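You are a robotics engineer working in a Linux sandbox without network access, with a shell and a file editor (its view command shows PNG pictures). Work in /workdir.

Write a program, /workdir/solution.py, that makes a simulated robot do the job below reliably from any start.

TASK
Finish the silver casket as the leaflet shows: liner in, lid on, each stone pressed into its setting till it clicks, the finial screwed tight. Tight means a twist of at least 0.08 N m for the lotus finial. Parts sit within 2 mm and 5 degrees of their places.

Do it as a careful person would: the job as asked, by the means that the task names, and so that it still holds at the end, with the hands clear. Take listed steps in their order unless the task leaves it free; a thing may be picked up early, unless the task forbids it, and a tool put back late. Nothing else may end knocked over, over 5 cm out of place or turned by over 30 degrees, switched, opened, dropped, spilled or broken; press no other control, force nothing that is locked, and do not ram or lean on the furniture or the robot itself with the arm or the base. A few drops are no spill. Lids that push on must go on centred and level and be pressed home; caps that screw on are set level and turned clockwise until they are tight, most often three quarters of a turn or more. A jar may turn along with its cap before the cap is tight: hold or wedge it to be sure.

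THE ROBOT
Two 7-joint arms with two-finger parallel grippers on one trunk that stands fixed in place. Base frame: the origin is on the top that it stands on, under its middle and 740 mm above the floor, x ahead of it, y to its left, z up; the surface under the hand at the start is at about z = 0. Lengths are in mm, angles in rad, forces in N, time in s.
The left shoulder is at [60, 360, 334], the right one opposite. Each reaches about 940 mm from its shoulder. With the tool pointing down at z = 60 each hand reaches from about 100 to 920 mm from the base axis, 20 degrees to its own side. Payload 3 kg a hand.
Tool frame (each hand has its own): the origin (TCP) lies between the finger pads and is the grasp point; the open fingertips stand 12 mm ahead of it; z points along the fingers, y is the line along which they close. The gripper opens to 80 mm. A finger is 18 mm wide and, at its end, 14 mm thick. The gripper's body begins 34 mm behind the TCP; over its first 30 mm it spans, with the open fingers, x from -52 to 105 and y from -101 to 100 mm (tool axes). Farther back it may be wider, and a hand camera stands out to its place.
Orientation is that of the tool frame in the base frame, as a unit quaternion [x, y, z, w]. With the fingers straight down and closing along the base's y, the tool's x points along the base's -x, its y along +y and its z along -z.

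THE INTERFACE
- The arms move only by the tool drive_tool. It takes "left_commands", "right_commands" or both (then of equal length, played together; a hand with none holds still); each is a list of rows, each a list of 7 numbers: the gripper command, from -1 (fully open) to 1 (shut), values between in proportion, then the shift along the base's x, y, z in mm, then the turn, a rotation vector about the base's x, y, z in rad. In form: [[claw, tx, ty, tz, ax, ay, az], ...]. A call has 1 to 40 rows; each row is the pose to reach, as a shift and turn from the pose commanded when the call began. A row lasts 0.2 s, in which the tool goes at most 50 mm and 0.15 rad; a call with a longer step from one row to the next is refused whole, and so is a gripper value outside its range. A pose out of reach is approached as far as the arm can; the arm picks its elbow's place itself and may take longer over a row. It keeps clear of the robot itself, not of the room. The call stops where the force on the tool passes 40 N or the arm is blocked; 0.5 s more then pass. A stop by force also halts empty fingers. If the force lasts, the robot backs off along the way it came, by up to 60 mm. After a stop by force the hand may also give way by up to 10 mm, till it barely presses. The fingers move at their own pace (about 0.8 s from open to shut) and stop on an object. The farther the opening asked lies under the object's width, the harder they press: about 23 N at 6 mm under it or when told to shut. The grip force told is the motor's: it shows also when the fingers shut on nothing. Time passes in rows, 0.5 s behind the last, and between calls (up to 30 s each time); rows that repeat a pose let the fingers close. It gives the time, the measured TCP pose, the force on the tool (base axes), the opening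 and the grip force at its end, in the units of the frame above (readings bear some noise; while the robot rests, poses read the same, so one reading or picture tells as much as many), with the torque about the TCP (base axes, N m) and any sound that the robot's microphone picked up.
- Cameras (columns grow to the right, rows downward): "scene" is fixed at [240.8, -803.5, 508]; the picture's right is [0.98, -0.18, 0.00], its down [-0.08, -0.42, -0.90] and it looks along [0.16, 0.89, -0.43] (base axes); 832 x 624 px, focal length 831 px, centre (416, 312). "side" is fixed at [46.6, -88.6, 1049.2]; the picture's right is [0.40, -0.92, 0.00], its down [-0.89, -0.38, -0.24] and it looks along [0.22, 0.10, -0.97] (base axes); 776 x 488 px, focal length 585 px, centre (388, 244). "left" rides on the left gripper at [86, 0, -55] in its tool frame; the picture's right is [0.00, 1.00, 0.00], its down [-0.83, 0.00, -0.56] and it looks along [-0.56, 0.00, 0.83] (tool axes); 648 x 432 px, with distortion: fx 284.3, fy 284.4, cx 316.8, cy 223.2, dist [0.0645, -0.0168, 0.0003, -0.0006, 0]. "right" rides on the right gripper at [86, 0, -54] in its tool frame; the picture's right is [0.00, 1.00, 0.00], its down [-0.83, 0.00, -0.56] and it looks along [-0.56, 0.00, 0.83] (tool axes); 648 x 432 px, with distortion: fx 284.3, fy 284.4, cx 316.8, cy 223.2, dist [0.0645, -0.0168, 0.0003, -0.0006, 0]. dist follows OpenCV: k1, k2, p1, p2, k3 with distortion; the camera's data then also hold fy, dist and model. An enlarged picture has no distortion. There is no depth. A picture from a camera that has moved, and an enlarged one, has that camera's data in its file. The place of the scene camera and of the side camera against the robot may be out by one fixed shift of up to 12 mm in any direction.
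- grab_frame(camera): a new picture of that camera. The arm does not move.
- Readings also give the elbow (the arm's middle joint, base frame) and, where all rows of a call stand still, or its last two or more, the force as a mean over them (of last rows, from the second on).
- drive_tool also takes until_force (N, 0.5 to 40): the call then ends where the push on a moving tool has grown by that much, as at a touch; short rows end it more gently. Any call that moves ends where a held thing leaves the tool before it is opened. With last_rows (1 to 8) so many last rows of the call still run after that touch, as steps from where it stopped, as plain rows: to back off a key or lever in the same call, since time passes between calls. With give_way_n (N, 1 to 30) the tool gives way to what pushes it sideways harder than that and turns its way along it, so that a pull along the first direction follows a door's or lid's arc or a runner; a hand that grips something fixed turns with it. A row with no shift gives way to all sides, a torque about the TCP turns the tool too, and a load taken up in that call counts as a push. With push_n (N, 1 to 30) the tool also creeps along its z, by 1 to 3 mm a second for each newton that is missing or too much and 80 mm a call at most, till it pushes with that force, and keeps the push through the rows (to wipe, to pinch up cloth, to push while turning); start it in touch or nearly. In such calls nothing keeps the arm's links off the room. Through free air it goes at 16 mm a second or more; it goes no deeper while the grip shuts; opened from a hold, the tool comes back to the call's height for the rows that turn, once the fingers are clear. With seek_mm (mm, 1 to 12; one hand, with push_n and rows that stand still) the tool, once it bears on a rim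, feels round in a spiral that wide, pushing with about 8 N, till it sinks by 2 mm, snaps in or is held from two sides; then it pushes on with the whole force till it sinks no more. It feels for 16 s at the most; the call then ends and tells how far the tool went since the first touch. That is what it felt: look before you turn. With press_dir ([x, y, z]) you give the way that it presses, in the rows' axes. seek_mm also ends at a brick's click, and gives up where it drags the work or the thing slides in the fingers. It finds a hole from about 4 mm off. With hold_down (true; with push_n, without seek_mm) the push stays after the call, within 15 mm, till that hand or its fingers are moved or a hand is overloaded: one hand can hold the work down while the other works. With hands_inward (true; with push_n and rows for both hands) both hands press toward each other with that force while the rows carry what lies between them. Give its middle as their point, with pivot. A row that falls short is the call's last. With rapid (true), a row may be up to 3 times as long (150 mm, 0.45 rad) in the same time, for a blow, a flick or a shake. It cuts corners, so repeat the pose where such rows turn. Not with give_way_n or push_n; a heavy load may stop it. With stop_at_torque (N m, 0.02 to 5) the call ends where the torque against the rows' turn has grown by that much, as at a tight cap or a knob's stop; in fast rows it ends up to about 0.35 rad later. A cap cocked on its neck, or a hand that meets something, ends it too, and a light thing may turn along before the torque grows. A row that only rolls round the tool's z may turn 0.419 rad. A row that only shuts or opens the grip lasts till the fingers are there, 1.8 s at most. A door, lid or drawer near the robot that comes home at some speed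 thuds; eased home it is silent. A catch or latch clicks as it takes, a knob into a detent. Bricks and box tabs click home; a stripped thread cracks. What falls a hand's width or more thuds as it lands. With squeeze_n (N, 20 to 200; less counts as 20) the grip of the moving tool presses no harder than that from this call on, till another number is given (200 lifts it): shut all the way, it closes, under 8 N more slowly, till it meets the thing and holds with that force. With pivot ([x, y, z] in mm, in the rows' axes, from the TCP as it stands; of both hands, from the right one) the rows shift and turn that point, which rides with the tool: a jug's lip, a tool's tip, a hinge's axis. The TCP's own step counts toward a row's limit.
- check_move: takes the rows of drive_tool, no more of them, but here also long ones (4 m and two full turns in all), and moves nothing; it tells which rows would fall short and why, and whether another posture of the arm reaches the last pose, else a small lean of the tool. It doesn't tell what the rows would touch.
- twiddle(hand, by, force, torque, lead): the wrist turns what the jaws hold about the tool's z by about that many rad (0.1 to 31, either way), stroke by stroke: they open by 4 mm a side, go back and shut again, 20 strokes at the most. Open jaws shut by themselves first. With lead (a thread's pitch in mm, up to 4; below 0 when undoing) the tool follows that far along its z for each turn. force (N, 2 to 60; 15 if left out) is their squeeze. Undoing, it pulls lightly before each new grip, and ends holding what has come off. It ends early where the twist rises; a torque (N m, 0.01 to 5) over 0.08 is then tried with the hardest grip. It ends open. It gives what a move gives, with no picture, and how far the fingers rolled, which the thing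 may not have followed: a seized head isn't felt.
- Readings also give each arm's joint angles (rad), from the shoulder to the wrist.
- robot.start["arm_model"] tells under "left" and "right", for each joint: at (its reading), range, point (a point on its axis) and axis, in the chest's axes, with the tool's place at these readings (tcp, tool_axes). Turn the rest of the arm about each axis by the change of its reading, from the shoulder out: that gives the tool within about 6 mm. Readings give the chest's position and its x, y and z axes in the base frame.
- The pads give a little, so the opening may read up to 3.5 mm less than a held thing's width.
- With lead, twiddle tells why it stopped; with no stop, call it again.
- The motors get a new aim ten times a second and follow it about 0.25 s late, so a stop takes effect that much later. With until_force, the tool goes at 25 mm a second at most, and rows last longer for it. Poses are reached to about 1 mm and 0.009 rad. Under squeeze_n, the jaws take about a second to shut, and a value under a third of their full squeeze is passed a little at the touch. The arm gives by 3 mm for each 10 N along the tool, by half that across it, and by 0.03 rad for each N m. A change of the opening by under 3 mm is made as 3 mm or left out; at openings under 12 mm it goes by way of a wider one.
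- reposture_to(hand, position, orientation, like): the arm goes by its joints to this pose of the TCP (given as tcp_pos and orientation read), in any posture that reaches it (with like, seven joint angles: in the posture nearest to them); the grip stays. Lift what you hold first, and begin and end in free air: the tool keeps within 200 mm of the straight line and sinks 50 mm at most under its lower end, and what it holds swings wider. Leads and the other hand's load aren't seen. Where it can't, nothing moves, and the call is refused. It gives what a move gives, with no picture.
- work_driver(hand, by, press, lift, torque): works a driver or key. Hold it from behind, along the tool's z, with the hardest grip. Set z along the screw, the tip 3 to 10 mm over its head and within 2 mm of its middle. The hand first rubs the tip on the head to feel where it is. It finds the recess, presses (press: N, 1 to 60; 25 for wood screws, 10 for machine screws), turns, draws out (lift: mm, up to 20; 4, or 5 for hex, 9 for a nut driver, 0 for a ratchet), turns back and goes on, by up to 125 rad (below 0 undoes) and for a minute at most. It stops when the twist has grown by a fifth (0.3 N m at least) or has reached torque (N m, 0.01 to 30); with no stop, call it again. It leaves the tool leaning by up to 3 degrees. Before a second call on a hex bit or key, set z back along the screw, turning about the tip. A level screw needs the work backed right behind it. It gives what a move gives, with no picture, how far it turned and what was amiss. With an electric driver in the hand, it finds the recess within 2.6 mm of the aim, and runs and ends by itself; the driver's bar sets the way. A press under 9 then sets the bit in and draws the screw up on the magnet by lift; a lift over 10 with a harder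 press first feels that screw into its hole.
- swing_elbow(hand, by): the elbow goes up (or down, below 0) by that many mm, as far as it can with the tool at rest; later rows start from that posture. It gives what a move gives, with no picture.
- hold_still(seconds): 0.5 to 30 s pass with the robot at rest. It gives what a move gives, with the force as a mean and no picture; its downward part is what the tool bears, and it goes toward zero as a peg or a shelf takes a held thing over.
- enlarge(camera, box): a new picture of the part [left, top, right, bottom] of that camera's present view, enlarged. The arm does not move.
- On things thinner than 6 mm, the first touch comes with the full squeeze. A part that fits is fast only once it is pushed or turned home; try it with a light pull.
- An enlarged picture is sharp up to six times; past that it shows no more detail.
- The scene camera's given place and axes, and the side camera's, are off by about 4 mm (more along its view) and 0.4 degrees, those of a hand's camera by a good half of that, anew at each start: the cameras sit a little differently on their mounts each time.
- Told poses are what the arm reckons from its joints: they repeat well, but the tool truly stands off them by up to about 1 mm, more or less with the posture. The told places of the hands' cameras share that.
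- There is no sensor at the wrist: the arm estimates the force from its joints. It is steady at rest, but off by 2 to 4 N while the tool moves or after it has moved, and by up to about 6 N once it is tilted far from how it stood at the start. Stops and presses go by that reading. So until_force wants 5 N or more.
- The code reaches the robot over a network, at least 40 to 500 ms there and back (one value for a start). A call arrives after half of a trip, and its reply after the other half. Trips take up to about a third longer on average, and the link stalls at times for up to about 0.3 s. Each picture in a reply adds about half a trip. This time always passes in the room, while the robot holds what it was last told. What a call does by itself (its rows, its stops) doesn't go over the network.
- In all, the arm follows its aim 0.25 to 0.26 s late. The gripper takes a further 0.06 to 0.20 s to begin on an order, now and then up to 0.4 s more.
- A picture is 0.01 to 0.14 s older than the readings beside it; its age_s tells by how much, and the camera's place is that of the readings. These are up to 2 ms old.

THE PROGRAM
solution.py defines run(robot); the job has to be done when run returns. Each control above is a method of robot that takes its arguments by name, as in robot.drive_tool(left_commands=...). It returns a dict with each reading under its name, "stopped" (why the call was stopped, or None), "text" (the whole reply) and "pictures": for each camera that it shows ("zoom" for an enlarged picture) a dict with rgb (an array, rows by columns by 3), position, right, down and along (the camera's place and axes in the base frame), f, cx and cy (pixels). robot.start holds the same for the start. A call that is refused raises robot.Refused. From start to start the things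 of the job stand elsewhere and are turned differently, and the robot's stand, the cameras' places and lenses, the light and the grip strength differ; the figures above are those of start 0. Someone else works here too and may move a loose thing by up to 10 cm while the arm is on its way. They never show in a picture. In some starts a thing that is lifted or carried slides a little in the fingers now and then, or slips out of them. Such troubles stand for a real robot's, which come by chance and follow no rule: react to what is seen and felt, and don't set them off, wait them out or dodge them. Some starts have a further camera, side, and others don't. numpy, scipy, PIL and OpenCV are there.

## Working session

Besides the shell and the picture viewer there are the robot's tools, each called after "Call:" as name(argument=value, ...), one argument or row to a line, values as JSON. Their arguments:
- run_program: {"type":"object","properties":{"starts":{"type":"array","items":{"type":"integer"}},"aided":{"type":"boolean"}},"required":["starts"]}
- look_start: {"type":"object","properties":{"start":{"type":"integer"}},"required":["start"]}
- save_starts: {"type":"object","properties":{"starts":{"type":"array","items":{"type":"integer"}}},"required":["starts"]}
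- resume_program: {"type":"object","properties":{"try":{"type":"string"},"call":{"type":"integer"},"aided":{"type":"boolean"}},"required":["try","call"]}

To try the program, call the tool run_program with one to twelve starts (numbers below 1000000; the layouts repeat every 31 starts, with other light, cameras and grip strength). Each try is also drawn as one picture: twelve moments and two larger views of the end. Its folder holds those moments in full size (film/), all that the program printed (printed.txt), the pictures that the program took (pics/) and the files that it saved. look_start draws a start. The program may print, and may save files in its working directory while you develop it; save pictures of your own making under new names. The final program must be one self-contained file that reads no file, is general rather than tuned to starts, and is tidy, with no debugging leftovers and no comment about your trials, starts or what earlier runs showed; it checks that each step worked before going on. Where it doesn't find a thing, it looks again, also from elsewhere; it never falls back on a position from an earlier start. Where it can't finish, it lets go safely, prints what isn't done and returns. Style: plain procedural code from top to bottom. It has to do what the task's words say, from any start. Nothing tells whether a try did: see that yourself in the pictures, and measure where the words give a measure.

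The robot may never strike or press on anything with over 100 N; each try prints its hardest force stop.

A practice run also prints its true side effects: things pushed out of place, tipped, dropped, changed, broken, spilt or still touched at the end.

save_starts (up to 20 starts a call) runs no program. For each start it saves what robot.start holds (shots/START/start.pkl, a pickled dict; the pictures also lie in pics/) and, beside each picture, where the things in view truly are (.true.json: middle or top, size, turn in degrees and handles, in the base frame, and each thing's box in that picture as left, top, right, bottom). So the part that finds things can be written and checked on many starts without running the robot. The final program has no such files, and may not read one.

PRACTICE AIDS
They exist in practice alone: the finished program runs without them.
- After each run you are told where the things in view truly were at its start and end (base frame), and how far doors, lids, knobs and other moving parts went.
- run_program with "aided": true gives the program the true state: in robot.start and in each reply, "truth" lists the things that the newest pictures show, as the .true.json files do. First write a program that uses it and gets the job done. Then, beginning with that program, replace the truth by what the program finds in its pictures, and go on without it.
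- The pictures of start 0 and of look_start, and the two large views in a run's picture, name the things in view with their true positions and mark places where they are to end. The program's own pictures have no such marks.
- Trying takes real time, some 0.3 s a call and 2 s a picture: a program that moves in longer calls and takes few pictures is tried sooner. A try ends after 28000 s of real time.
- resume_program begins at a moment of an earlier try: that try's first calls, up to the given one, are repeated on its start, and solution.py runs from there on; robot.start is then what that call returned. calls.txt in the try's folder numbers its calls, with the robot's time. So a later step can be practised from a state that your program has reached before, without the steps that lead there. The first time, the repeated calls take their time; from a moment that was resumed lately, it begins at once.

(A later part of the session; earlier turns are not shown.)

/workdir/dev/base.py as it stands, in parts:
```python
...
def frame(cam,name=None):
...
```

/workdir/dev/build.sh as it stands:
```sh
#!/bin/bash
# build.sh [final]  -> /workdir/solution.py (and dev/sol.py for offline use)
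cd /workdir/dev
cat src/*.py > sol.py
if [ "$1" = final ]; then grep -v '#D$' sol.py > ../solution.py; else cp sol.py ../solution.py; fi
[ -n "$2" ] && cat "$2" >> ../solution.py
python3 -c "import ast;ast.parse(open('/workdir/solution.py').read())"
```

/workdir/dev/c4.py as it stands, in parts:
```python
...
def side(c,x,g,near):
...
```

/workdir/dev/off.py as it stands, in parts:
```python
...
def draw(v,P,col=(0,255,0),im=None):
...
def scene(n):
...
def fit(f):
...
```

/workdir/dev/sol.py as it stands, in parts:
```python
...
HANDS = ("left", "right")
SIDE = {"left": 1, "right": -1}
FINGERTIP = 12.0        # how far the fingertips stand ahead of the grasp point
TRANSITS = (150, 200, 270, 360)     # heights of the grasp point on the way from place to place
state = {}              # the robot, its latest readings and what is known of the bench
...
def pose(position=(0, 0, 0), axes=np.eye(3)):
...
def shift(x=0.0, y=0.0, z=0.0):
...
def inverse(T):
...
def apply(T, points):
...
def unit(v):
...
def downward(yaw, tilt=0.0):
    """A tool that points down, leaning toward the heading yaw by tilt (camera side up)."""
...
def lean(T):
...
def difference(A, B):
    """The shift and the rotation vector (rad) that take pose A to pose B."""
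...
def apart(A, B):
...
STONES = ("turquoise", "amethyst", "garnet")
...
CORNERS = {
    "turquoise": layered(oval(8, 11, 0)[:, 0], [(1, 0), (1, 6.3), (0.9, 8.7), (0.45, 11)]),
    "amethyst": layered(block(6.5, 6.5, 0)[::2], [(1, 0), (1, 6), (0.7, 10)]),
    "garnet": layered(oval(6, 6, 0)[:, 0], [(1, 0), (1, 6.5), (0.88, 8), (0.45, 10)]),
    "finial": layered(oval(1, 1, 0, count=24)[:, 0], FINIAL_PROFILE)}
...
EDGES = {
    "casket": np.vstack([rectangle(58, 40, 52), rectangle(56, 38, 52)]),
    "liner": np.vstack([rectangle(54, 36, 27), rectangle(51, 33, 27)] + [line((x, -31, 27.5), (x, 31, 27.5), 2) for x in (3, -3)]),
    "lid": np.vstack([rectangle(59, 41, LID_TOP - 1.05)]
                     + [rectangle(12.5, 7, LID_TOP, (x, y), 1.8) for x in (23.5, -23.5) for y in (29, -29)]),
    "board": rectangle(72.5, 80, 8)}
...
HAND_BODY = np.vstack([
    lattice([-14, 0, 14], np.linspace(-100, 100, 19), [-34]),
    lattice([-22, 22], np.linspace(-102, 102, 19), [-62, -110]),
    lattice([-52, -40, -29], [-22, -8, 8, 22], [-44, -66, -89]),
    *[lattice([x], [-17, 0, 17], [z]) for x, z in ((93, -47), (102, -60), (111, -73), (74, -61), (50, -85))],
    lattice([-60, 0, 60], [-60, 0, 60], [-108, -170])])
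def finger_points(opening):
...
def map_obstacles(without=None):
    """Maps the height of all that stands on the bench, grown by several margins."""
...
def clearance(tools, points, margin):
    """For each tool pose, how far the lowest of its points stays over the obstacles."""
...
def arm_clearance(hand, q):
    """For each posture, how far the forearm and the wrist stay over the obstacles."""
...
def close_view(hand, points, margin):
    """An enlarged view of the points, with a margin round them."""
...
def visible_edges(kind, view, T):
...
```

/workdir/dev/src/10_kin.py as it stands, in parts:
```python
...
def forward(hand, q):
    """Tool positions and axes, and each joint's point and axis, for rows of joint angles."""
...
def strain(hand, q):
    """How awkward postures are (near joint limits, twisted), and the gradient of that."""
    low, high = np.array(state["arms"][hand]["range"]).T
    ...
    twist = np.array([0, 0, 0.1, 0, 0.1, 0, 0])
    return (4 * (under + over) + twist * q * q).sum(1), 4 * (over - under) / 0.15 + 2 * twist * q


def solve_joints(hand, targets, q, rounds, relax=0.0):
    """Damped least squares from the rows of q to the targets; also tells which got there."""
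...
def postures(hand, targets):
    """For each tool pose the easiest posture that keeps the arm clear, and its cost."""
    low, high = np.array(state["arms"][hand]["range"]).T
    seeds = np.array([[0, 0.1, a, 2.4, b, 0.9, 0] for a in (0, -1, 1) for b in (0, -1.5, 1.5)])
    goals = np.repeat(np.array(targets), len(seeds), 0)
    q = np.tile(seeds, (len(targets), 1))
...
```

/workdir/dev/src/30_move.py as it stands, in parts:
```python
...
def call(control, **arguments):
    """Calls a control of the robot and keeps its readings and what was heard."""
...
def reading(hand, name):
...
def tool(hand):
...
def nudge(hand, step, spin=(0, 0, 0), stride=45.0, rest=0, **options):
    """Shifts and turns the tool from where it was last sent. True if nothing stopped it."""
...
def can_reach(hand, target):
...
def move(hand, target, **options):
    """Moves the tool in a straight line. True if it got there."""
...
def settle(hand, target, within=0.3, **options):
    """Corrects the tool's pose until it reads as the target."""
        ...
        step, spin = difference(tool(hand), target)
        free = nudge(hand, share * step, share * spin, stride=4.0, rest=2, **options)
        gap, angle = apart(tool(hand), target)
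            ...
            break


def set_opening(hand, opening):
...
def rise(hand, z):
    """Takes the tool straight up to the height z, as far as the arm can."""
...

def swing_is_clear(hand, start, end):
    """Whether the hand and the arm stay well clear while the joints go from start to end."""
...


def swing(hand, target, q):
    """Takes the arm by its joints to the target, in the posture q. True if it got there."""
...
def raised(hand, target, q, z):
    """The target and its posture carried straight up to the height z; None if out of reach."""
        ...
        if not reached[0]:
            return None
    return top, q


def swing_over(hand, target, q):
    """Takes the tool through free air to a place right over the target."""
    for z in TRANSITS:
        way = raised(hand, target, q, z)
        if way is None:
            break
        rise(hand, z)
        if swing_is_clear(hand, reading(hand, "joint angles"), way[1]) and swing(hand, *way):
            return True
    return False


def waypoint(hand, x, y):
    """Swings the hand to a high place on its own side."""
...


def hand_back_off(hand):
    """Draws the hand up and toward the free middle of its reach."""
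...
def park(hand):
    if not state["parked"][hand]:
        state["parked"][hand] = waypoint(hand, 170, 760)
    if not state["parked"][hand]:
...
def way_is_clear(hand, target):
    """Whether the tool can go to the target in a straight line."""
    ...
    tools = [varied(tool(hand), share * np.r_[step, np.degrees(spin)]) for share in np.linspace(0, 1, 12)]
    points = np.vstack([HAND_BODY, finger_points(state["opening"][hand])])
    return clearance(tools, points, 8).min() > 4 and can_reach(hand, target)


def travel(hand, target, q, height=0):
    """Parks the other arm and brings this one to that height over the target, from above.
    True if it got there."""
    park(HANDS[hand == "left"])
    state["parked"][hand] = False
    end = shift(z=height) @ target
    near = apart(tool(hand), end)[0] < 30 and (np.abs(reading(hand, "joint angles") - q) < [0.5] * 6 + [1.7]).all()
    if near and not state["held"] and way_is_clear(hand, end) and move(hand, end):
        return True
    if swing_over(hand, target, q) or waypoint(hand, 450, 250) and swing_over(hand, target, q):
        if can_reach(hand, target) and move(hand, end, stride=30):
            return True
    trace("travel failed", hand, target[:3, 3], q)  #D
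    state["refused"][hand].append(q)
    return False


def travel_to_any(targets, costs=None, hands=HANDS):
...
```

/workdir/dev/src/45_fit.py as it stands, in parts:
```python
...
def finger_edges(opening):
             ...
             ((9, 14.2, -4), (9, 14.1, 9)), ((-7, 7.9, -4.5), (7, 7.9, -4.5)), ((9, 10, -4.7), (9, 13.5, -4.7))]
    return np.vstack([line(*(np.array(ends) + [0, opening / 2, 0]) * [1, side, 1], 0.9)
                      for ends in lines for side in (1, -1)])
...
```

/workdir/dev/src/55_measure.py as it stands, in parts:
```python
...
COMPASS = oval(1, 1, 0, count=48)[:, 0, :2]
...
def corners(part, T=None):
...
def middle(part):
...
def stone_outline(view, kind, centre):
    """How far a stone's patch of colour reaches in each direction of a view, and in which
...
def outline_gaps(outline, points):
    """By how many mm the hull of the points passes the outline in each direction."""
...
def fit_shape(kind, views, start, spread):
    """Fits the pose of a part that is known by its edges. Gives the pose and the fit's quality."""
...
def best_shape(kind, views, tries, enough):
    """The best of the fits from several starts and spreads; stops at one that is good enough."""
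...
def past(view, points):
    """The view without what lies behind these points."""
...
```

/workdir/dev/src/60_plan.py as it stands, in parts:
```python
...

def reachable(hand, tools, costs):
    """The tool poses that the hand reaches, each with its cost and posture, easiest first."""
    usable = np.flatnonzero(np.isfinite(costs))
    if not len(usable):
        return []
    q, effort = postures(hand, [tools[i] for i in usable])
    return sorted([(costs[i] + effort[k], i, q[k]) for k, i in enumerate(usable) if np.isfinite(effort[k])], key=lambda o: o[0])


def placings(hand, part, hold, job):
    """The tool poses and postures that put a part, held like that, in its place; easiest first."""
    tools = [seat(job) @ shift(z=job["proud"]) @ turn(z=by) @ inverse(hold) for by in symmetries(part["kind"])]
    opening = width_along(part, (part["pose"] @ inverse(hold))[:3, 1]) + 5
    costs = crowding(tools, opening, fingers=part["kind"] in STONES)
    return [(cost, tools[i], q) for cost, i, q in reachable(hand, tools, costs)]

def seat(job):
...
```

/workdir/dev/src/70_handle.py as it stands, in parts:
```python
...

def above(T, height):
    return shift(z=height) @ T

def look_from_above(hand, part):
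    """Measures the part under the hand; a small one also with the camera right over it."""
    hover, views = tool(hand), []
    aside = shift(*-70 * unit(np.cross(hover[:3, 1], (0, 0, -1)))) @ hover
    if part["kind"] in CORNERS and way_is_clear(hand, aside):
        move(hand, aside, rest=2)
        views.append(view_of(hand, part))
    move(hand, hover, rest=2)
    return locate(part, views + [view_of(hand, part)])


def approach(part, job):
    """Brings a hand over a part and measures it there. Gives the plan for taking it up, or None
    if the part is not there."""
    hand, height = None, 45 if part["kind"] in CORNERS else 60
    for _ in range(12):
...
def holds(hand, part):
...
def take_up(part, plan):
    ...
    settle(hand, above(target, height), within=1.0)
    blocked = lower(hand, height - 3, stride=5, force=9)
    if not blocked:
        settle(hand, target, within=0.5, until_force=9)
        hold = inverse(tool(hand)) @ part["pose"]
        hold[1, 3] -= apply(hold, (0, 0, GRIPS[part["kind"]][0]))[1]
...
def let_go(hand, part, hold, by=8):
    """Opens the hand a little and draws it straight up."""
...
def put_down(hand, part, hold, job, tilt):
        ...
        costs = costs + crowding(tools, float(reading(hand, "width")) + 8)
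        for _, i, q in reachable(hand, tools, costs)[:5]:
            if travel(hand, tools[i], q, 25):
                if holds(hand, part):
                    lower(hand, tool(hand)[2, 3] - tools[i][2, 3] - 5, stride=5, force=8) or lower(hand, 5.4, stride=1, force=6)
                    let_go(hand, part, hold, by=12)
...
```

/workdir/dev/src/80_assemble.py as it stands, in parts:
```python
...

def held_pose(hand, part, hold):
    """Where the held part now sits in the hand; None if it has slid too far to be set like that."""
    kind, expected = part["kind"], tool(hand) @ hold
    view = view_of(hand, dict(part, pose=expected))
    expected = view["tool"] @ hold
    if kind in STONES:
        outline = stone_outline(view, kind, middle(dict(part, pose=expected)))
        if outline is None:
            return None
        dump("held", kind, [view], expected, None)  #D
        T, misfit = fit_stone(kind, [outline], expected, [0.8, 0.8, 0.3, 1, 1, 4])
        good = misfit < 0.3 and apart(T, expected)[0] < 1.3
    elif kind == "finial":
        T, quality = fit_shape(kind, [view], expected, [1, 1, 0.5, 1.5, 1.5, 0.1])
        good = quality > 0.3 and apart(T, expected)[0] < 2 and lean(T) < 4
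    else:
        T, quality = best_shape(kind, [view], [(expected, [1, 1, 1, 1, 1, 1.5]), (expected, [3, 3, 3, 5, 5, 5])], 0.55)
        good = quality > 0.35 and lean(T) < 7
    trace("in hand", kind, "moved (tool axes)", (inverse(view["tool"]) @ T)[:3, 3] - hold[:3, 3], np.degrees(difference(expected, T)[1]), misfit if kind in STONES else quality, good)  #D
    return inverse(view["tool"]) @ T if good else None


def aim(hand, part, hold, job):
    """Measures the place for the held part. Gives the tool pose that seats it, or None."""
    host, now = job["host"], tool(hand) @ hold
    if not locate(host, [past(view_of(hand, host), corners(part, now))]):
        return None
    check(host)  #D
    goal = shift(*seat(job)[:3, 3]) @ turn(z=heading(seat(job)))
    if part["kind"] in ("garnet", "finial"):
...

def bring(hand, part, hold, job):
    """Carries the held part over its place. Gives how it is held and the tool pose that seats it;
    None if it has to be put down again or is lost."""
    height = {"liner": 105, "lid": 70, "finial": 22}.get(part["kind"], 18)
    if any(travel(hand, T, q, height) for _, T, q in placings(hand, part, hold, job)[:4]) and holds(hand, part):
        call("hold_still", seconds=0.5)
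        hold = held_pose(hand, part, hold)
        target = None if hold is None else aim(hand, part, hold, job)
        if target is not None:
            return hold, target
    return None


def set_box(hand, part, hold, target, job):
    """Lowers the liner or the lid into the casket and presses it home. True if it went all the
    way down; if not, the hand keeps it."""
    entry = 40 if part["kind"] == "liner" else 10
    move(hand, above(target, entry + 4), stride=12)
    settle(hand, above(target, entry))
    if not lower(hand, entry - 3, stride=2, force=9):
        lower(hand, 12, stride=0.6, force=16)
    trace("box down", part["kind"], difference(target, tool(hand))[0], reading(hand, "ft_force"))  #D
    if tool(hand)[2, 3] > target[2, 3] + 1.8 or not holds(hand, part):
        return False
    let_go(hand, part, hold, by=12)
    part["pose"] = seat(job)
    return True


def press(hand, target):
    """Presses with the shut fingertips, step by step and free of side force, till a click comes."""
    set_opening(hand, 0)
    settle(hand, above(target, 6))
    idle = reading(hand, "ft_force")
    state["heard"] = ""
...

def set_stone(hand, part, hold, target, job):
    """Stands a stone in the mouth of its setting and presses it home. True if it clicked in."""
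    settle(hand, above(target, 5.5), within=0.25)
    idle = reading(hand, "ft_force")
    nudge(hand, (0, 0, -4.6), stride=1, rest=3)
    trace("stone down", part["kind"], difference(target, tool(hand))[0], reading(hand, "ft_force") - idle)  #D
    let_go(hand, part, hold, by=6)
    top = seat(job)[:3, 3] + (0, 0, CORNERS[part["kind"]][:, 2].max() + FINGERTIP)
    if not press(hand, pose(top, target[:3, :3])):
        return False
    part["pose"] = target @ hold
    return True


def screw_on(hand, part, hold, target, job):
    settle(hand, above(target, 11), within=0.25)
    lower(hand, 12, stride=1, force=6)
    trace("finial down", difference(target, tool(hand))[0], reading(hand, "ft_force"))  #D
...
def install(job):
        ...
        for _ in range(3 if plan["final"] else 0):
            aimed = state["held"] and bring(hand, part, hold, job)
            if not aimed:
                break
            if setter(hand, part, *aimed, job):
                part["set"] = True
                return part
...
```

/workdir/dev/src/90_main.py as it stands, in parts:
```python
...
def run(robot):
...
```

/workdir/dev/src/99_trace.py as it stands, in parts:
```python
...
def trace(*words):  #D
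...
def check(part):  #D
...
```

View /workdir/v/m.png

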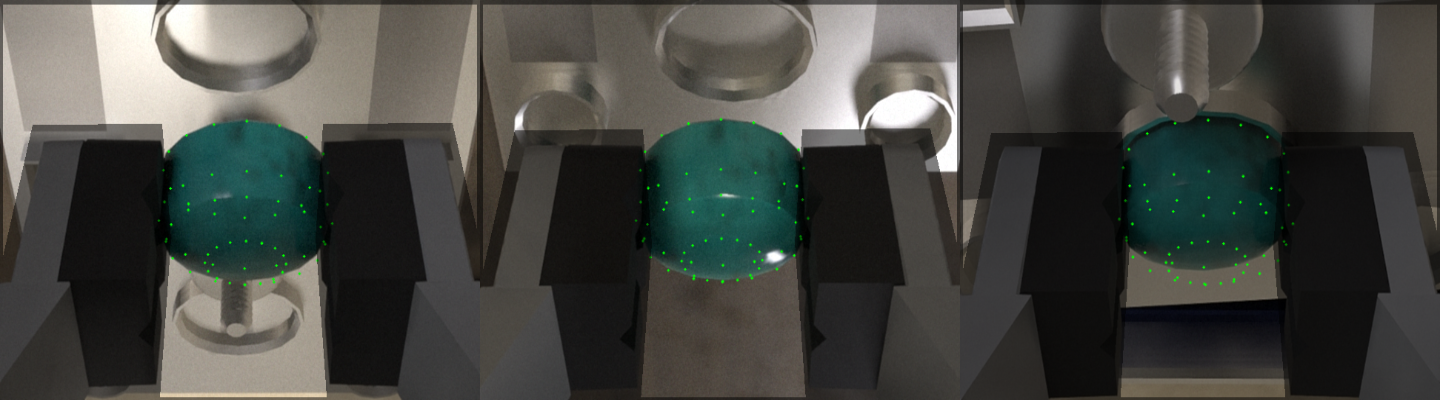

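```bash
cd /workdir/dev && python3 - <<'E'
import re
def sub(f,a,b):
    s=open('src/'+f).read(); assert s.count(a)==1,(f,a,s.count(a)); open('src/'+f,'w').write(s.replace(a,b))
sub('10_kin.py','''    """How awkward postures are (near joint limits, twisted), and the gradient of that."""''','''    """How awkward postures are (near joint limits, twisted, the wrist straight), and the gradient of that."""''')
sub('10_kin.py','''    return (4 * (under + over) + twist * q * q).sum(1), 4 * (over - under) / 0.15 + 2 * twist * q
''','''    straight = np.array([0, 0, 0, 0, 0, 6, 0]) * np.exp(-(q / 0.3) ** 2)
    return ((4 * (under + over) + twist * q * q + straight).sum(1),
            4 * (over - under) / 0.15 + 2 * twist * q - 2 * straight * q / 0.3 ** 2)
''')
sub('10_kin.py','''    seeds = np.array([[0, 0.1, a, 2.4, b, 0.9, 0] for a in (0, -1, 1) for b in (0, -1.5, 1.5)])
''','''    seeds = np.array([[0, 0.4, a, 2.4, b, 0.9, 0] for a in (0, -1.3, 1.3) for b in (0, -1.5, 1.5)])
''')
E
./build.sh; python3 - <<'E'
from off import *
j=scene(28); map_obstacles()
print(np.array(state['arms']['left']['range']).T)
for x,y,z in ((234,414,72),(263,429,72),(263,460,72),(292,506,72),(234,308,72),(260,318,26),(300,400,14),(330,360,14)):
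    T=[shift(x,y,z)@downward(a) for a in range(0,360,45)]
    q,c=postures('left',T); i=c.argmin()
    print((x,y,z),round(np.hypot(x-60,y-360)),c.round(1),q[i],[raised('left',T[i],q[i],h) is not None for h in (120,150,200)], forward('left',q[i][None])[2][0,3].round())
E
```

```text
[[-2.86 -1.73 -2.86  0.1  -2.86 -0.58 -3.65]
 [ 2.86  1.73  2.86  3.04  2.86  3.12  2.08]]
(234, 414, 72) 182 [inf inf 7.  inf inf inf 8.8 inf] [ 0.66  0.16 -1.27  2.94 -2.34 -0.21 -2.96] [True, False, False] [167. 376. 642.]
(263, 429, 72) 214 [inf inf 5.1 inf inf inf 5.  inf] [ 0.79  0.4  -1.42  2.95 -1.88 -0.41 -0.28] [True, False, False] [212. 321. 620.]
(263, 460, 72) 226 [inf inf inf inf inf inf inf 4.4] [-1.53  0.4   1.35  2.89  1.93 -0.42 -2.94] [False, False, False] [146. 497. 618.]
(292, 506, 72) 274 [2.7 2.7 2.7 2.7 2.8 2.8 2.8 2.7] [ 1.35  0.77 -1.43  2.95  1.51  0.76 -2.3 ] [False, False, False] [189. 155. 554.]
(234, 308, 72) 182 [inf inf inf inf inf 7.9 inf inf] [-0.38  0.12  0.88  2.89  2.64 -0.2   1.77] [False, False, False] [168. 335. 641.]
(260, 318, 26) 204 [7.4 7.9 8.  8.  7.9 8.  7.7 8. ] [-0.88  0.3   0.61  2.96 -1.96  0.18  1.67] [False, False, False] [196. 451. 616.]
(300, 400, 14) 243 [2.4 2.4 2.4 2.4 2.4 2.4 2.4 2.4] [ 1.54  0.8  -1.07  2.92  1.86  0.72 -1.31] [False, False, False] [140. 107. 525.]
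(330, 360, 14) 270 [1.7 1.7 1.7 1.7 1.7 1.7 1.7 1.7] [ 1.63  0.82 -1.08  2.86  1.79  0.72 -1.91] [False, False, False] [117.  98. 521.]
```

```bash
cd /workdir/dev && cat > ed.py <<'E'
def sub(f,a,b):
    s=open('/workdir/dev/src/'+f).read(); assert s.count(a)==1,(f,a,s.count(a)); open('/workdir/dev/src/'+f,'w').write(s.replace(a,b))
def redef(f,name,new):
    """replace top-level def name by new text"""
    import re
    s=open('/workdir/dev/src/'+f).read()
    m=re.search(r'^def %s\(.*?(?=^\S|\Z)'%name,s[:],re.S|re.M) if False else None
    i=s.index('\ndef %s('%name)+1 if ('\ndef %s('%name) in s else None
    assert i is not None,(f,name)
    m=re.search(r'\n\n\n(?=\S)|\n*\Z',s[i:]); j=i+m.start()
    new=new.strip('\n')
    out=s[:i]+new+s[j:] if new else s[:i]+s[j:].lstrip('\n')
    open('/workdir/dev/src/'+f,'w').write(out)
E
python3 - <<'E'
from ed import *
# camera z bias
sub('45_fit.py','[0, opening / 2, 0]','[0, opening / 2, -1.1]')
redef('30_move.py','lower','''
def lower(hand, depth, stride=3.0, force=9):
    """Lowers the tool gently by depth or until it touches. True if it touched."""
    return not nudge(hand, (0, 0, -depth), stride=stride, until_force=force)
''')
redef('30_move.py','swing_is_clear','''
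def tool_path(hand, start, end, count):
    """The postures and the tool's poses on the way from one posture to another."""
    q = np.linspace(start, end, count)
    return q, [pose(p, axes) for p, axes in zip(*forward(hand, q)[:2])]


def hand_points(hand):
    """Points round the hand and what it holds, in the tool's frame."""
    points = [HAND_BODY, finger_points(state["opening"][hand])]
    if state["held"] and state["held"][0] == hand:
        points.append(corners(*state["held"][1:]))
    return np.vstack(points)


def swing_is_clear(hand, start, end):
    """Whether the hand and the arm stay well clear while the joints go from start to end."""
    q, tools = tool_path(hand, start, end, 30)
    return clearance(tools, hand_points(hand), 16).min() > 25 and arm_clearance(hand, q).min() > -5


def glide(hand, target, q):
    """Leads the tool along the way that it takes when the joints go to q. True if it got there."""
    start, joints = tool(hand), reading(hand, "joint angles")
    tools = tool_path(hand, joints, q, int(np.clip(np.abs(q - joints).max() / 0.05, 4, 39)))[1]
    claw = 1 - state["opening"][hand] / 40
    rows = {f"{hand}_commands": [[claw, *np.concatenate(difference(start, T)).tolist()] for T in tools[1:-1] + [target]]}
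    try:
        return ("fall short" not in call("check_move", **rows)["text"] and not call("drive_tool", **rows)["stopped"]
                and apart(tool(hand), target)[0] < 5)
    except state["robot"].Refused:
        return False
''')
redef('30_move.py','swing_over','''
def swing_over(hand, target, q):
    """Takes the tool through free air, no higher than it has to, to a place right over the target."""
    for z in TRANSITS:
        way = raised(hand, target, q, z)
        if way is None:
            break
        rise(hand, z)
        if swing_is_clear(hand, reading(hand, "joint angles"), way[1]):
            return swing(hand, *way) or glide(hand, *way)
    return False
''')
redef('30_move.py','waypoint','''
def waypoint(hand, x, y, z):
    """Swings the hand to a free place on its own side."""
    target = shift(x, SIDE[hand] * y, z) @ downward(SIDE[hand] * np.degrees(np.arctan2(y - 360, x - 60)))
    q = postures(hand, [target])[0][0]
    return swing_over(hand, target, q) or hand_back_off(hand) and swing_over(hand, target, q)
''')
sub('30_move.py','waypoint(hand, 170, 760)','waypoint(hand, 170, 760, 430)')
sub('30_move.py','''    points = np.vstack([HAND_BODY, finger_points(state["opening"][hand])])
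    return clearance(tools, points, 8)''','''    return clearance(tools, hand_points(hand), 8)''')
redef('30_move.py','travel','''
def travel(hand, target, q, height=0):
    """Parks the other arm and brings this one to that height over the target, from above.
    True if it got there."""
    park(HANDS[hand == "left"])
    state["parked"][hand] = False
    end = shift(z=height) @ target
    near = apart(tool(hand), end)[0] < 30 and (np.abs(reading(hand, "joint angles") - q) < [0.5] * 6 + [1.7]).all()
    if near and way_is_clear(hand, end) and move(hand, end):
        return True
    if swing_over(hand, target, q) or waypoint(hand, 400, 150, 170 if state["held"] else 400) and swing_over(hand, target, q):
        if can_reach(hand, target) and move(hand, end, stride=25):
            return True
    trace("travel failed", hand, target[:3, 3], q)  #D
    state["refused"][hand].append(q)
    return False
''')
redef('60_plan.py','reachable','''
def reachable(hand, tools, costs):
    """The tool poses that the hand reaches from above, each with its cost and posture, easiest first."""
    usable = np.flatnonzero(np.isfinite(costs))
    if not len(usable):
        return []
    targets = np.array(tools)[usable]
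    q, effort = postures(hand, targets)
    higher = q
    for _ in range(3):
        targets[:, 2, 3] += np.maximum(TRANSITS[0] - np.array(tools)[usable, 2, 3], 0) / 3
        higher, reached = solve_joints(hand, targets, higher, 9, relax=0.03)
        effort[~reached] = np.inf
    return sorted([(costs[i] + effort[k], i, q[k]) for k, i in enumerate(usable) if np.isfinite(effort[k])], key=lambda o: o[0])
''')
redef('55_measure.py','locate','''
def locate_box(part, views):
    """The pose of the casket, the liner or the lid; None if it is not there."""
    T, quality = best_shape(part["kind"], views, [(part["pose"], spread) for spread in (
        [3, 3, 1, 0.5, 0.5, 2], [6, 6, 2, 1, 1, 4], [2, 2, 1, 0.5, 0.5, 1.5], [6, 6, 5, 5, 5, 5])], 0.6)
    as_expected = abs(T[2, 3] - part["pose"][2, 3]) < 2.5 and lean(T) < 1.5
    return T if quality > (0.44 if as_expected else 0.56) else None


def locate(part, views):
    """Measures a part anew. False if it is not where it was."""
    T = (locate_stone if part["kind"] in STONES else locate_finial if part["kind"] == "finial" else locate_box)(part, views)
    if T is not None:
        part["pose"] = T
        check(part)  #D
    return T is not None
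''')
redef('55_measure.py','view_of','''
def view_of(hand, part, near=None):
    """A close view of a part, or of its middle and what is near a point."""
    points = apply(part["pose"], EDGES["casket"][:, 0]) if part["kind"] == "casket" else corners(part)
    return close_view(hand, points, 12 if part["kind"] in CORNERS else 8)
'''.replace(", near=None","").replace(", or of its middle and what is near a point",""))
redef('70_handle.py','look_from_above','''
def look_from_above(hand, part):
    """Measures the part under the hand, from there and with the camera right over it."""
    hover, views = tool(hand), []
    aside = shift(*-70 * unit(np.cross(hover[:3, 1], (0, 0, -1)))) @ hover
    for place in [aside] * bool(way_is_clear(hand, aside)) + [hover]:
        move(hand, place, stride=25, rest=2)
        views.append(view_of(hand, part))
        if state["held"]:
            views[-1] = past(views[-1], apply(views[-1]["tool"], corners(*state["held"][1:])))
    return locate(part, views)
''')
sub('70_handle.py','''            return None
        check(part)  #D
''','''            return None
''')
sub('70_handle.py','45 if part["kind"] in CORNERS else 60','HOVER.get(part["kind"], 45)')
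sub('70_handle.py','''def above(T''','''HOVER = {"liner": 90, "lid": 70}            # how far over its grip or its seat a large part is measured


def above(T''')
sub('70_handle.py','''    blocked = lower(hand, height - 3, stride=5, force=9)
    if not blocked:
        settle(hand, target, within=0.5, until_force=9)
''','''    blocked = lower(hand, height - 6) or lower(hand, 5, stride=1.2)
    if not blocked:
        settle(hand, target, within=0.5, until_force=9)
''')
sub('70_handle.py','stride=5, force=8) or lower(hand, 5.4','force=8) or lower(hand, 5.4')
sub('30_move.py','share * spin, stride=4.0, rest=2, **options)','share * spin, stride=1.5 if options else 4.0, rest=2, **options)')
redef('80_assemble.py','held_pose','''
def held_pose(hand, part, hold):
    """Where the held part now sits in the hand; None if it has slid too far to be set like that."""
    kind = part["kind"]
    view = view_of(hand, dict(part, pose=tool(hand) @ hold))
    expected = view["tool"] @ hold
    if kind in STONES:
        dump("held", kind, [view], expected, None)  #D
        outline = stone_outline(view, kind, middle(dict(part, pose=expected)))
        if outline is None:
            return None
        rim = (COMPASS[:, 1] < -0.75) & (outline["plain"] > 0)      # the side of its base
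        gaps = outline_gaps(outline, corners(part, expected))[rim]
        trace("in hand", kind, "rim gaps", gaps[::2])  #D
        return hold if rim.sum() > 2 and abs(np.median(gaps)) < 1.0 else None
    if kind == "finial":
        T, quality = fit_shape(kind, [view], expected, [1, 1, 0.5, 1.5, 1.5, 0.1])
        good = quality > 0.3 and apart(T, expected)[0] < 2 and lean(T) < 4
    else:
        T, quality = best_shape(kind, [view], [(expected, [1, 1, 1, 1, 1, 1.5]), (expected, [3, 3, 3, 5, 5, 5])], 0.55)
        good = quality > 0.4 and lean(T) < 7
    trace("in hand", kind, "moved (tool axes)", (inverse(view["tool"]) @ T)[:3, 3] - hold[:3, 3], np.degrees(difference(expected, T)[1]), quality, good)  #D
    return inverse(view["tool"]) @ T if good else None
''')
sub('80_assemble.py','''    host, now = job["host"], tool(hand) @ hold
    if not locate(host, [past(view_of(hand, host), corners(part, now))]):
        return None
    check(host)  #D
''','''    now = tool(hand) @ hold
''')
sub('80_assemble.py','"""Measures the place for the held part. Gives the tool pose that seats it, or None."""','"""The tool pose that seats the held part."""')
redef('80_assemble.py','bring','''
def bring(hand, part, hold, job):
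    """Carries the held part over its place and measures both. Gives how it is held and the tool
    pose that seats it; None if it has to be put down again or is lost."""
    for _ in range(4):
        ways = placings(hand, part, hold, job)
        if not ways or not holds(hand, part):
            break
        if travel(hand, *ways[0][1:], HOVER.get(part["kind"], 45)):
            hold = holds(hand, part) and look_from_above(hand, job["host"]) and (held_pose(hand, part, hold),)
            return (hold[0], aim(hand, part, hold[0], job)) if hold and hold[0] is not None else None
    return None
''')
redef('80_assemble.py','set_box','''
def set_box(hand, part, hold, target, job):
    """Lowers the liner or the lid into the casket and presses it home. True if it then sits in
    its place; if it sticks on the way, the hand keeps it."""
    entry = 42 if part["kind"] == "liner" else 12
    move(hand, above(target, entry + 4), stride=12)
    settle(hand, above(target, entry))
    if not lower(hand, entry - 3, stride=2):
        lower(hand, 14, stride=0.6, force=18)
    trace("box down", part["kind"], difference(target, tool(hand))[0], reading(hand, "ft_force"))  #D
    if tool(hand)[2, 3] > target[2, 3] + 3.5 or not holds(hand, part):
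        rise(hand, target[2, 3] + entry + 20)
        return False
    let_go(hand, part, hold, by=12)
    part["pose"] = seat(job)
    if part["kind"] == "lid":
        move(hand, above(target, HOVER["lid"]), stride=25)
        if not look_from_above(hand, part):
            return False
    return np.abs(part["pose"][:3, 3] - seat(job)[:3, 3]).max() < 2.2 and lean(part["pose"]) < 1.5
''')
redef('80_assemble.py','press','''
def clicked():
    return state["heard"].rfind("snap") > state["heard"].rfind("pop")


def press(hand, target):
    """Presses with the shut fingertips, step by step and free of side force, till a click comes."""
    set_opening(hand, 0)
    move(hand, above(target, 10), stride=8)
    settle(hand, above(target, 7))
    idle = reading(hand, "ft_force")
    nudge(hand, (0, 0, -5), stride=0.8, rest=2)
    while not clicked() and tool(hand)[2, 3] > target[2, 3] - 3 and state["steps pressed"] < 20:
        force = reading(hand, "ft_force") - idle
        trace("  press", difference(target, tool(hand))[0], force)  #D
        if force[2] > 33 or not nudge(hand, (0.12 * force[0], 0.12 * force[1], -1), stride=0.5, rest=2):
            break
    trace("pressed", clicked(), difference(target, tool(hand))[0], reading(hand, "ft_force") - idle)  #D
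    nudge(hand, (0, 0, 45), stride=10)
'''.replace('''    while not clicked() and tool(hand)[2, 3] > target[2, 3] - 3 and state["steps pressed"] < 20:
        force = reading(hand, "ft_force") - idle
''','''    for _ in range(20):
        force = reading(hand, "ft_force") - idle
''').replace('''        if force[2] > 33 or not nudge(hand, (0.12 * force[0], 0.12 * force[1], -1), stride=0.5, rest=2):
''','''        if clicked() or force[2] > 33 or tool(hand)[2, 3] < target[2, 3] - 3:
            break
        if not nudge(hand, (0.12 * force[0], 0.12 * force[1], -1), stride=0.5, rest=2):
'''))
redef('80_assemble.py','set_stone','''
def set_stone(hand, part, hold, target, job):
    """Stands a stone in the mouth of its setting and presses it home. True if it clicked in."""
    move(hand, above(target, 10), stride=8)
    settle(hand, above(target, 6), within=0.25)
    state["heard"] = ""
    idle = reading(hand, "ft_force")  #D
    nudge(hand, (0, 0, -5), stride=0.8, rest=2)
    trace("stone down", part["kind"], difference(target, tool(hand))[0], reading(hand, "ft_force") - idle)  #D
    let_go(hand, part, hold, by=6)
    top = seat(job)[:3, 3] + (0, 0, CORNERS[part["kind"]][:, 2].max() + FINGERTIP)
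    press(hand, pose(top, target[:3, :3]))
    part["pose"] = target @ hold
    return clicked()
''')
sub('80_assemble.py','''    settle(hand, above(target, 11), within=0.25)
''','''    move(hand, above(target, 16), stride=8)
    settle(hand, above(target, 11), within=0.25)
''')
redef('80_assemble.py','bring','''
def bring(hand, part, hold, job):
    """Carries the held part over its place and measures both. Gives how it is held there; None if
    it has to be put down again or is lost."""
    for _ in range(4):
        ways = placings(hand, part, hold, job)
        if not ways or not holds(hand, part):
            break
        if travel(hand, *ways[0][1:], HOVER.get(part["kind"], 45)) and holds(hand, part):
            return held_pose(hand, part, hold) if look_from_above(hand, job["host"]) else None
    return None
''')
sub('80_assemble.py','''            aimed = state["held"] and bring(hand, part, hold, job)
            if not aimed:
                break
            if setter(hand, part, *aimed, job):
''','''            measured = bring(hand, part, hold, job) if state["held"] else None
            if measured is None:
                break
            if setter(hand, part, measured, aim(hand, part, measured, job), job):
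''')
E
./build.sh; python3 t_plan.py 1 3 19
```

```text
1 3s lin:r5.3(-20>20) lid:r3.5 tur:r1.1 tur:r3.6 ame:l5.1(-10>10) ame:r6.8(-40>40) gar:l3.2 gar:r1.4 gar:r6.8(-47>47) gar:r6.0(-10>10) fin:l12.7(0>0)
    garnet [ 80. 220.   0. 176.   0.] casket [212. 108.] 288 body ok 24 fing ok 288 both 24 best body 49.8
3 3s lin:r2.1 lid:l5.9(-10>10) tur:r4.8(-10>10) tur:l2.8 ame:r3.3 ame:r0.8 gar:l8.5(0>0) gar:r6.0(-40>40) gar:NONE gar:r0.9 fin:l6.6(-40>-33)
19 4s lin:r3.2 lid:l6.8(-47>47) tur:r0.7 tur:r7.7(-47>47) ame:r0.8 ame:r0.9 gar:r1.5 gar:r6.3(-10>10) gar:r1.2 gar:l0.8 fin:l12.5(0>0)
```

Call:
run_program(
  starts=[3],
  aided=true,
)

```text
start 3: the program ran to its end; ended at 247 s after 199 calls; force stops 0; side effects: none; picture: runs/018_start3/film.png
truly, at the start (base frame, mm): velvet liner middle [270.0, 268.0, 14.0], turned -26.0 degrees; casket lid middle [311.0, 413.0, 16.0], turned 83.0 degrees; oval turquoise middle [250.0, -210.0, 6.0], turned -156.0 degrees; oval turquoise middle [309.0, 73.0, 6.0], turned -86.0 degrees; square amethyst middle [352.0, 89.0, 5.0], turned 28.0 degrees; square amethyst middle [60.0, 117.0, 5.0], turned -94.0 degrees; round garnet middle [384.0, 22.0, 5.0], turned 119.0 degrees; round garnet middle [214.0, -202.0, 5.0], turned 44.0 degrees; round garnet middle [80.0, 220.0, 5.0], turned 176.0 degrees; round garnet middle [14.0, -153.0, 5.0], turned -42.0 degrees; lotus finial middle [359.0, -98.0, 11.0], turned 168.0 degrees; leaflet middle [547.0, 113.0, 133.0], turned -81.0 degrees; leaflet middle [514.0, -460.0, 133.0], turned -90.0 degrees; teal-stone link middle [303.0, -292.0, 25.0], turned -90.0 degrees; sorting board middle [233.0, -75.0, 4.0], turned -90.0 degrees
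truly, at the end (base frame, mm): velvet liner middle [213.0, 111.0, 30.0], turned 90.0 degrees; casket lid middle [311.0, 413.0, 16.0], turned 83.0 degrees; oval turquoise middle [250.0, -210.0, 6.0], turned -156.0 degrees; oval turquoise middle [309.0, 73.0, 6.0], turned -86.0 degrees; square amethyst middle [352.0, 89.0, 5.0], turned 28.0 degrees; square amethyst middle [60.0, 117.0, 5.0], turned -94.0 degrees; round garnet middle [384.0, 22.0, 5.0], turned 119.0 degrees; round garnet middle [214.0, -202.0, 5.0], turned 44.0 degrees; round garnet middle [80.0, 220.0, 5.0], turned 176.0 degrees; round garnet middle [14.0, -153.0, 5.0], turned -42.0 degrees; lotus finial middle [359.0, -98.0, 11.0], turned 168.0 degrees; leaflet middle [514.0, -460.0, 133.0], turned -90.0 degrees; teal-stone link middle [303.0, -292.0, 25.0], turned -90.0 degrees; file tray middle [80.0, 740.0, 7.0], turned -90.0 degrees; hand file middle [259.0, 634.0, 8.0], turned 8.0 degrees; teal-stone link middle [243.0, -292.0, 25.0], turned -90.0 degrees
Not done: the right arm cannot be moved out of the way
```

```bash
cd /workdir && cut -c1-190 runs/018_start3/trace.txt | grep -v survey | awk '!s[$2 $3 $4 $5 $6 $7]++' | head -50; tail -12 runs/018_start3/calls.txt
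```

```text
[10] calibrated [0.9, 0.93] [ 86.43   1.02 -52.59] [ 84.89  -0.07 -54.69]
[16] calibrated [0.81, 0.81] [ 83.97   1.3  -56.22] [ 86.12   0.94 -54.05]
[58] plans liner [('r', 3.0, True, 0, 0), ('r', 3.0, True, 0, 0), ('r', 7.1, False, 10, 10)]
[86] shape liner [271.18 267.62   1.32 154.08   0.21] [0.52, 0.5, 0.51, 0.5]
[86]    truth err liner [ 1.13 -0.38  1.32] yaw 0.08 tilt 0
[86] plans liner [('r', 2.3, True, 0, 0), ('r', 3.2, True, 0, 0), ('r', 7.2, False, 10, 10)]
[103] gripped liner width 6.1 off [ 0.4  -0.03 -0.82]
[113] shape casket [213.91 111.75   3.53  90.11   0.93] [0.54, 0.62]
[113]    truth err casket [ 1.01  2.16 -2.48] yaw 0.11 tilt 0
[113] shape liner [213.2  111.18 106.2  -90.03   0.44] [0.58]
[113] in hand liner moved (tool axes) [ 0.7   0.22 -0.86] [-0.32  0.01  0.03] 0.58 True
[124] box down liner [-0.52 -1.2  28.66] [-0.4 -3.4  0.1]
[129] shape casket [213.35 113.13   3.64  89.87   0.51] [0.74]
[129]    truth err casket [ 0.58  2.12 -2.36] yaw -0.13 tilt 0
[129] shape liner [213.92 113.44 110.34 -89.92   1.38] [0.54, 0.59]
[136] box down liner [-0.37  0.37 31.54] [ 0.4 -2.2  3.3]
[140] shape casket [213.46 113.15   3.59  89.84   0.18] [0.66]
[140]    truth err casket [ 0.52  2.21 -2.41] yaw -0.16 tilt 0
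[140] shape liner [212.96 114.85 110.9  -89.9    0.64] [0.51, 0.5]
[151] box down liner [-0.26 -0.67 30.87] [ 0.9 -1.5  2.8]
[165] put down [328.9  260.16   0.82 129.64   0.32] tilt 0
[165] plans liner [('r', 0.2, True, 0, 0), ('r', 0.5, True, 0, 0), ('r', 4.4, False, 10, 10)]
[173] shape liner [328.48 259.74   0.36 129.68   0.38] [0.52, 0.52, 0.51, 0.56]
[173]    truth err liner [-0.44 -0.2   0.36] yaw -0.32 tilt 0
[193] gripped liner width 5.4 off [0.6  0.27 0.54]
[205] shape casket [213.7  113.29   3.55  89.73   0.15] [0.64]
[205]    truth err casket [ 1.69  2.22 -2.45] yaw -0.27 tilt 0
[205] shape liner [212.67 114.37 109.18 -90.     0.  ] [0.55, 0.53]
[216] box down liner [ 0.27  0.   31.49] [ 0.8 -1.7  1. ]
[220] shape casket [213.44 113.23   3.58  89.69   0.3 ] [0.63]
[220]    truth err casket [ 1.44  2.09 -2.42] yaw -0.31 tilt 0
[220] shape liner [213.45 115.1  108.92 -90.36   1.04] [0.62]
[237] box down liner [ 0.25 -1.54 -3.15] [ 1.8 -3.   3.6]
[239] plans lid [('l', 6.6, False, 10, 10), ('l', 6.6, False, 10, -10), ('l', 6.6, False, 10, -10)]
188 227.1 s drive_tool
189 228.3 s drive_tool
190 232.8 s drive_tool
191 237.2 s drive_tool
192 238.1 s drive_tool
193 239.4 s drive_tool
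194 240.9 s drive_tool
195 241.8 s drive_tool
196 242.8 s drive_tool
197 243.8 s drive_tool
198 244.7 s drive_tool
199 247.4 s drive_tool
```

```bash
cd /workdir/dev && python3 - <<'E'
from off import *
start(3)
ims=[]
for f in sorted(glob.glob('../runs/018_start3/fit_*casket*'))[1:2]+sorted(glob.glob('../runs/018_start3/fit_*liner*'))[:1]:
    kind,vs,T,sp,tr=fit(f)
    T2,q=fit_shape(kind,vs,T,sp); print(show(T2),q)
    for v in vs:
        T3,q=fit_shape(kind,[v],T,sp); print('  single',show(T3),q, v['tool'][:3,3])
        im=draw(v,apply(T2,visible_edges(kind,v,T2)[:,0])); im[v['free']==0]//=2; ims.append(im)
cv2.imwrite('../v/m.png',sheet(ims,2,760) if False else np.vstack([np.hstack([cv2.resize(i,(760,500)) for i in ims[k:k+2]]) for k in (0,2)]))
E
```

```text
[213.36 113.13   3.63  89.87   0.5 ] 0.7210144927536232
  single [213.97 113.17   4.16  90.07   0.43] 0.6038961038961039 [143.07 114.28 131.45]
  single [213.94 112.87   3.52  90.02   0.49] 0.6639344262295082 [213.18 113.98 131.95]
[271.22 267.39   1.65 154.03   0.42] 0.5038314176245211
  single [271.41 268.03   0.86 154.05   0.4 ] 0.5255102040816326 [303.56 330.46 112.4 ]
  single [271.2  267.3    1.69 154.06   0.34] 0.6121212121212121 [271.89 267.24 112.45]
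```

View /workdir/v/m.png

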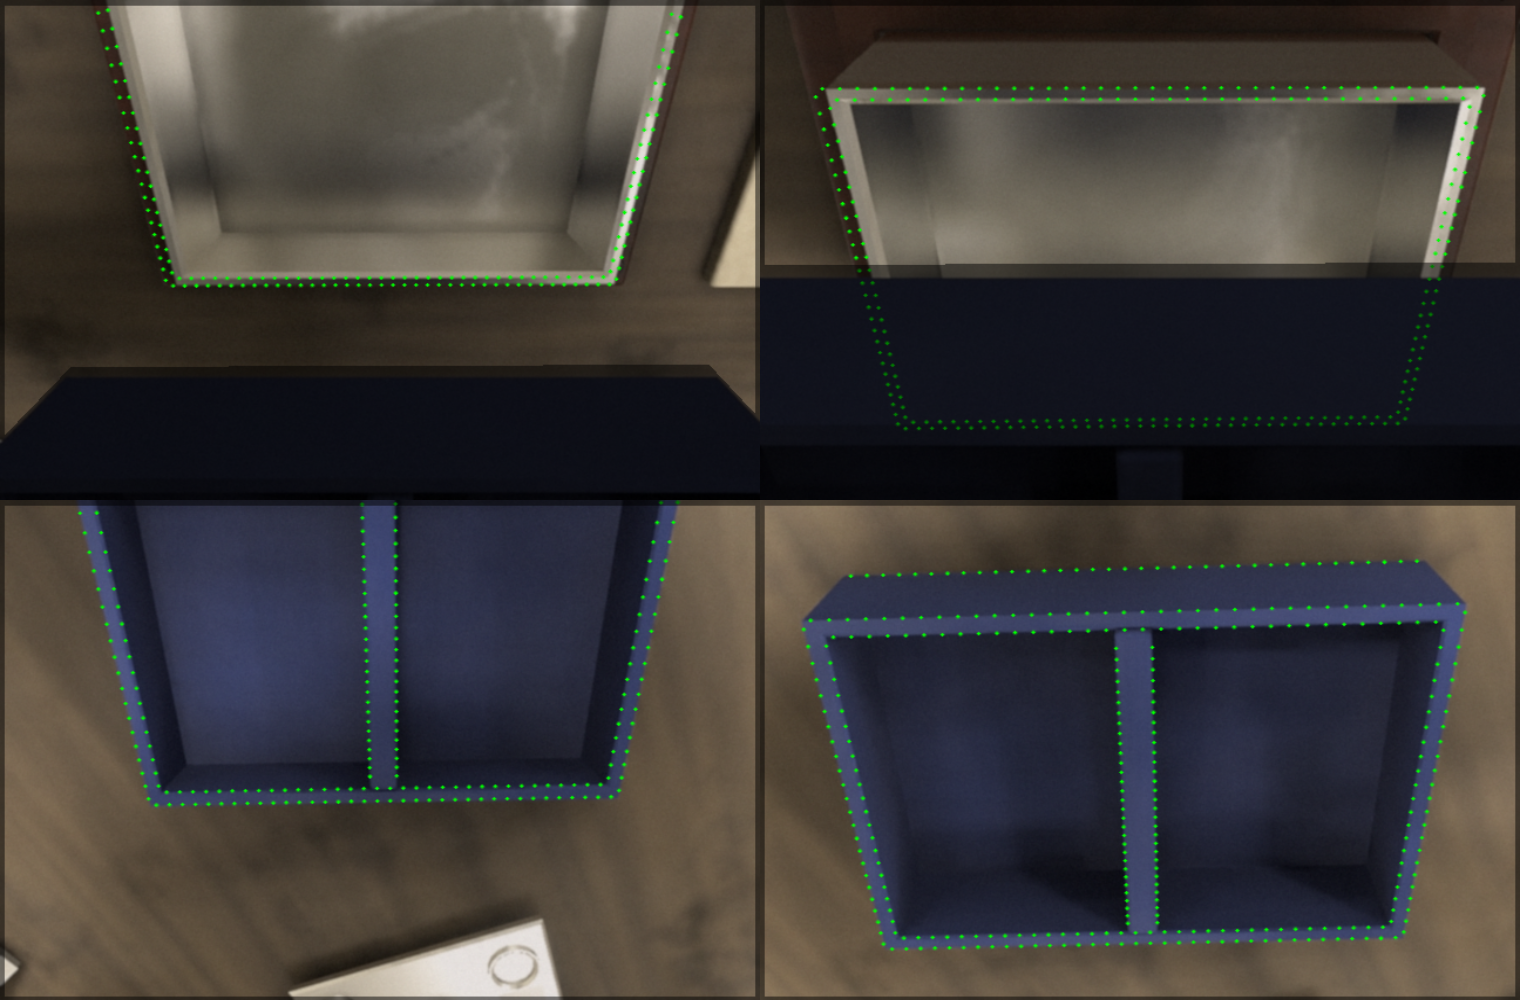

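```bash
cd /workdir/dev && cat >> off.py <<'E'
def kept(run,step,k=0):
    n=int(run.split('start')[1]); start(n); now=state['now']
    state.update(pickle.load(open(sorted(glob.glob('/workdir/runs/%s/state_%02d_*.pkl'%(run,step)))[k],'rb'))); state['offline']=True; state['now']=dict(now); map_obstacles()
E
python3 - <<'E'
from off import *
kept('018_start3',1)
hand='right'
T=shift(170,-760,430)@downward(-np.degrees(np.arctan2(400,110))); q,c=postures(hand,[T]); print(q,c)
T0=shift(430,-250,430)@downward(0); q0,c0=postures(hand,[T0]); print(q0,c0)
qs,tools=tool_path(hand,q0[0],q[0],12)
print(clearance(tools,hand_points(hand),16), arm_clearance(hand,qs)); print([t[:3,3] for t in tools][::3])
E
```

```text
[[-1.3  -0.46 -0.    2.28 -0.    1.32  0.  ]] [0.03]
[[ 0.29 -0.55 -0.    2.36 -0.    1.33  0.29]] [0.04]
[349.3  326.21 273.8  253.07 208.31 208.33 208.33 208.31 208.27 208.2  208.11 208.  ] [316.71 317.49 318.25 289.47 264.31 264.33 264.33 264.31 264.27 264.2  264.11 264.  ]
[array([ 430., -250.,  430.]), array([ 449.68, -416.92,  430.26]), array([ 396.19, -579.81,  430.33]), array([ 276.76, -707.5 ,  430.2 ])]
```

```bash
cd /workdir/dev && tail -3 ../runs/018_start3/trace.txt | cut -c1-200; python3 - <<'E'
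from off import *
kept('018_start3',1)
hand='right'
T=shift(170,-760,430)@downward(-np.degrees(np.arctan2(400,110))); q,c=postures(hand,[T])
for z in TRANSITS: print(raised(hand,T,q[0],z) is not None)
print(state['opening'],state['held'],state['refused'])
E
tail -22 ../runs/018_start3/calls.txt | head -12
```

```text
[220] in hand liner moved (tool axes) [ 0.27 -0.13  0.43] [0.54 0.16 0.  ] 0.62 True
[237] box down liner [ 0.25 -1.54 -3.15] [ 1.8 -3.   3.6]
[239] plans lid [('l', 6.6, False, 10, 10), ('l', 6.6, False, 10, -10), ('l', 6.6, False, 10, -10)]
True
True
True
True
{'left': 8, 'right': 17.4} None {'left': [], 'right': []}
178 217.1 s check_move
179 218.7 s drive_tool
180 218.7 s enlarge
181 220.3 s drive_tool
182 220.3 s enlarge
183 220.9 s enlarge
184 222.6 s drive_tool
185 223.7 s drive_tool
186 224.8 s drive_tool
187 226.0 s drive_tool
188 227.1 s drive_tool
189 228.3 s drive_tool
```

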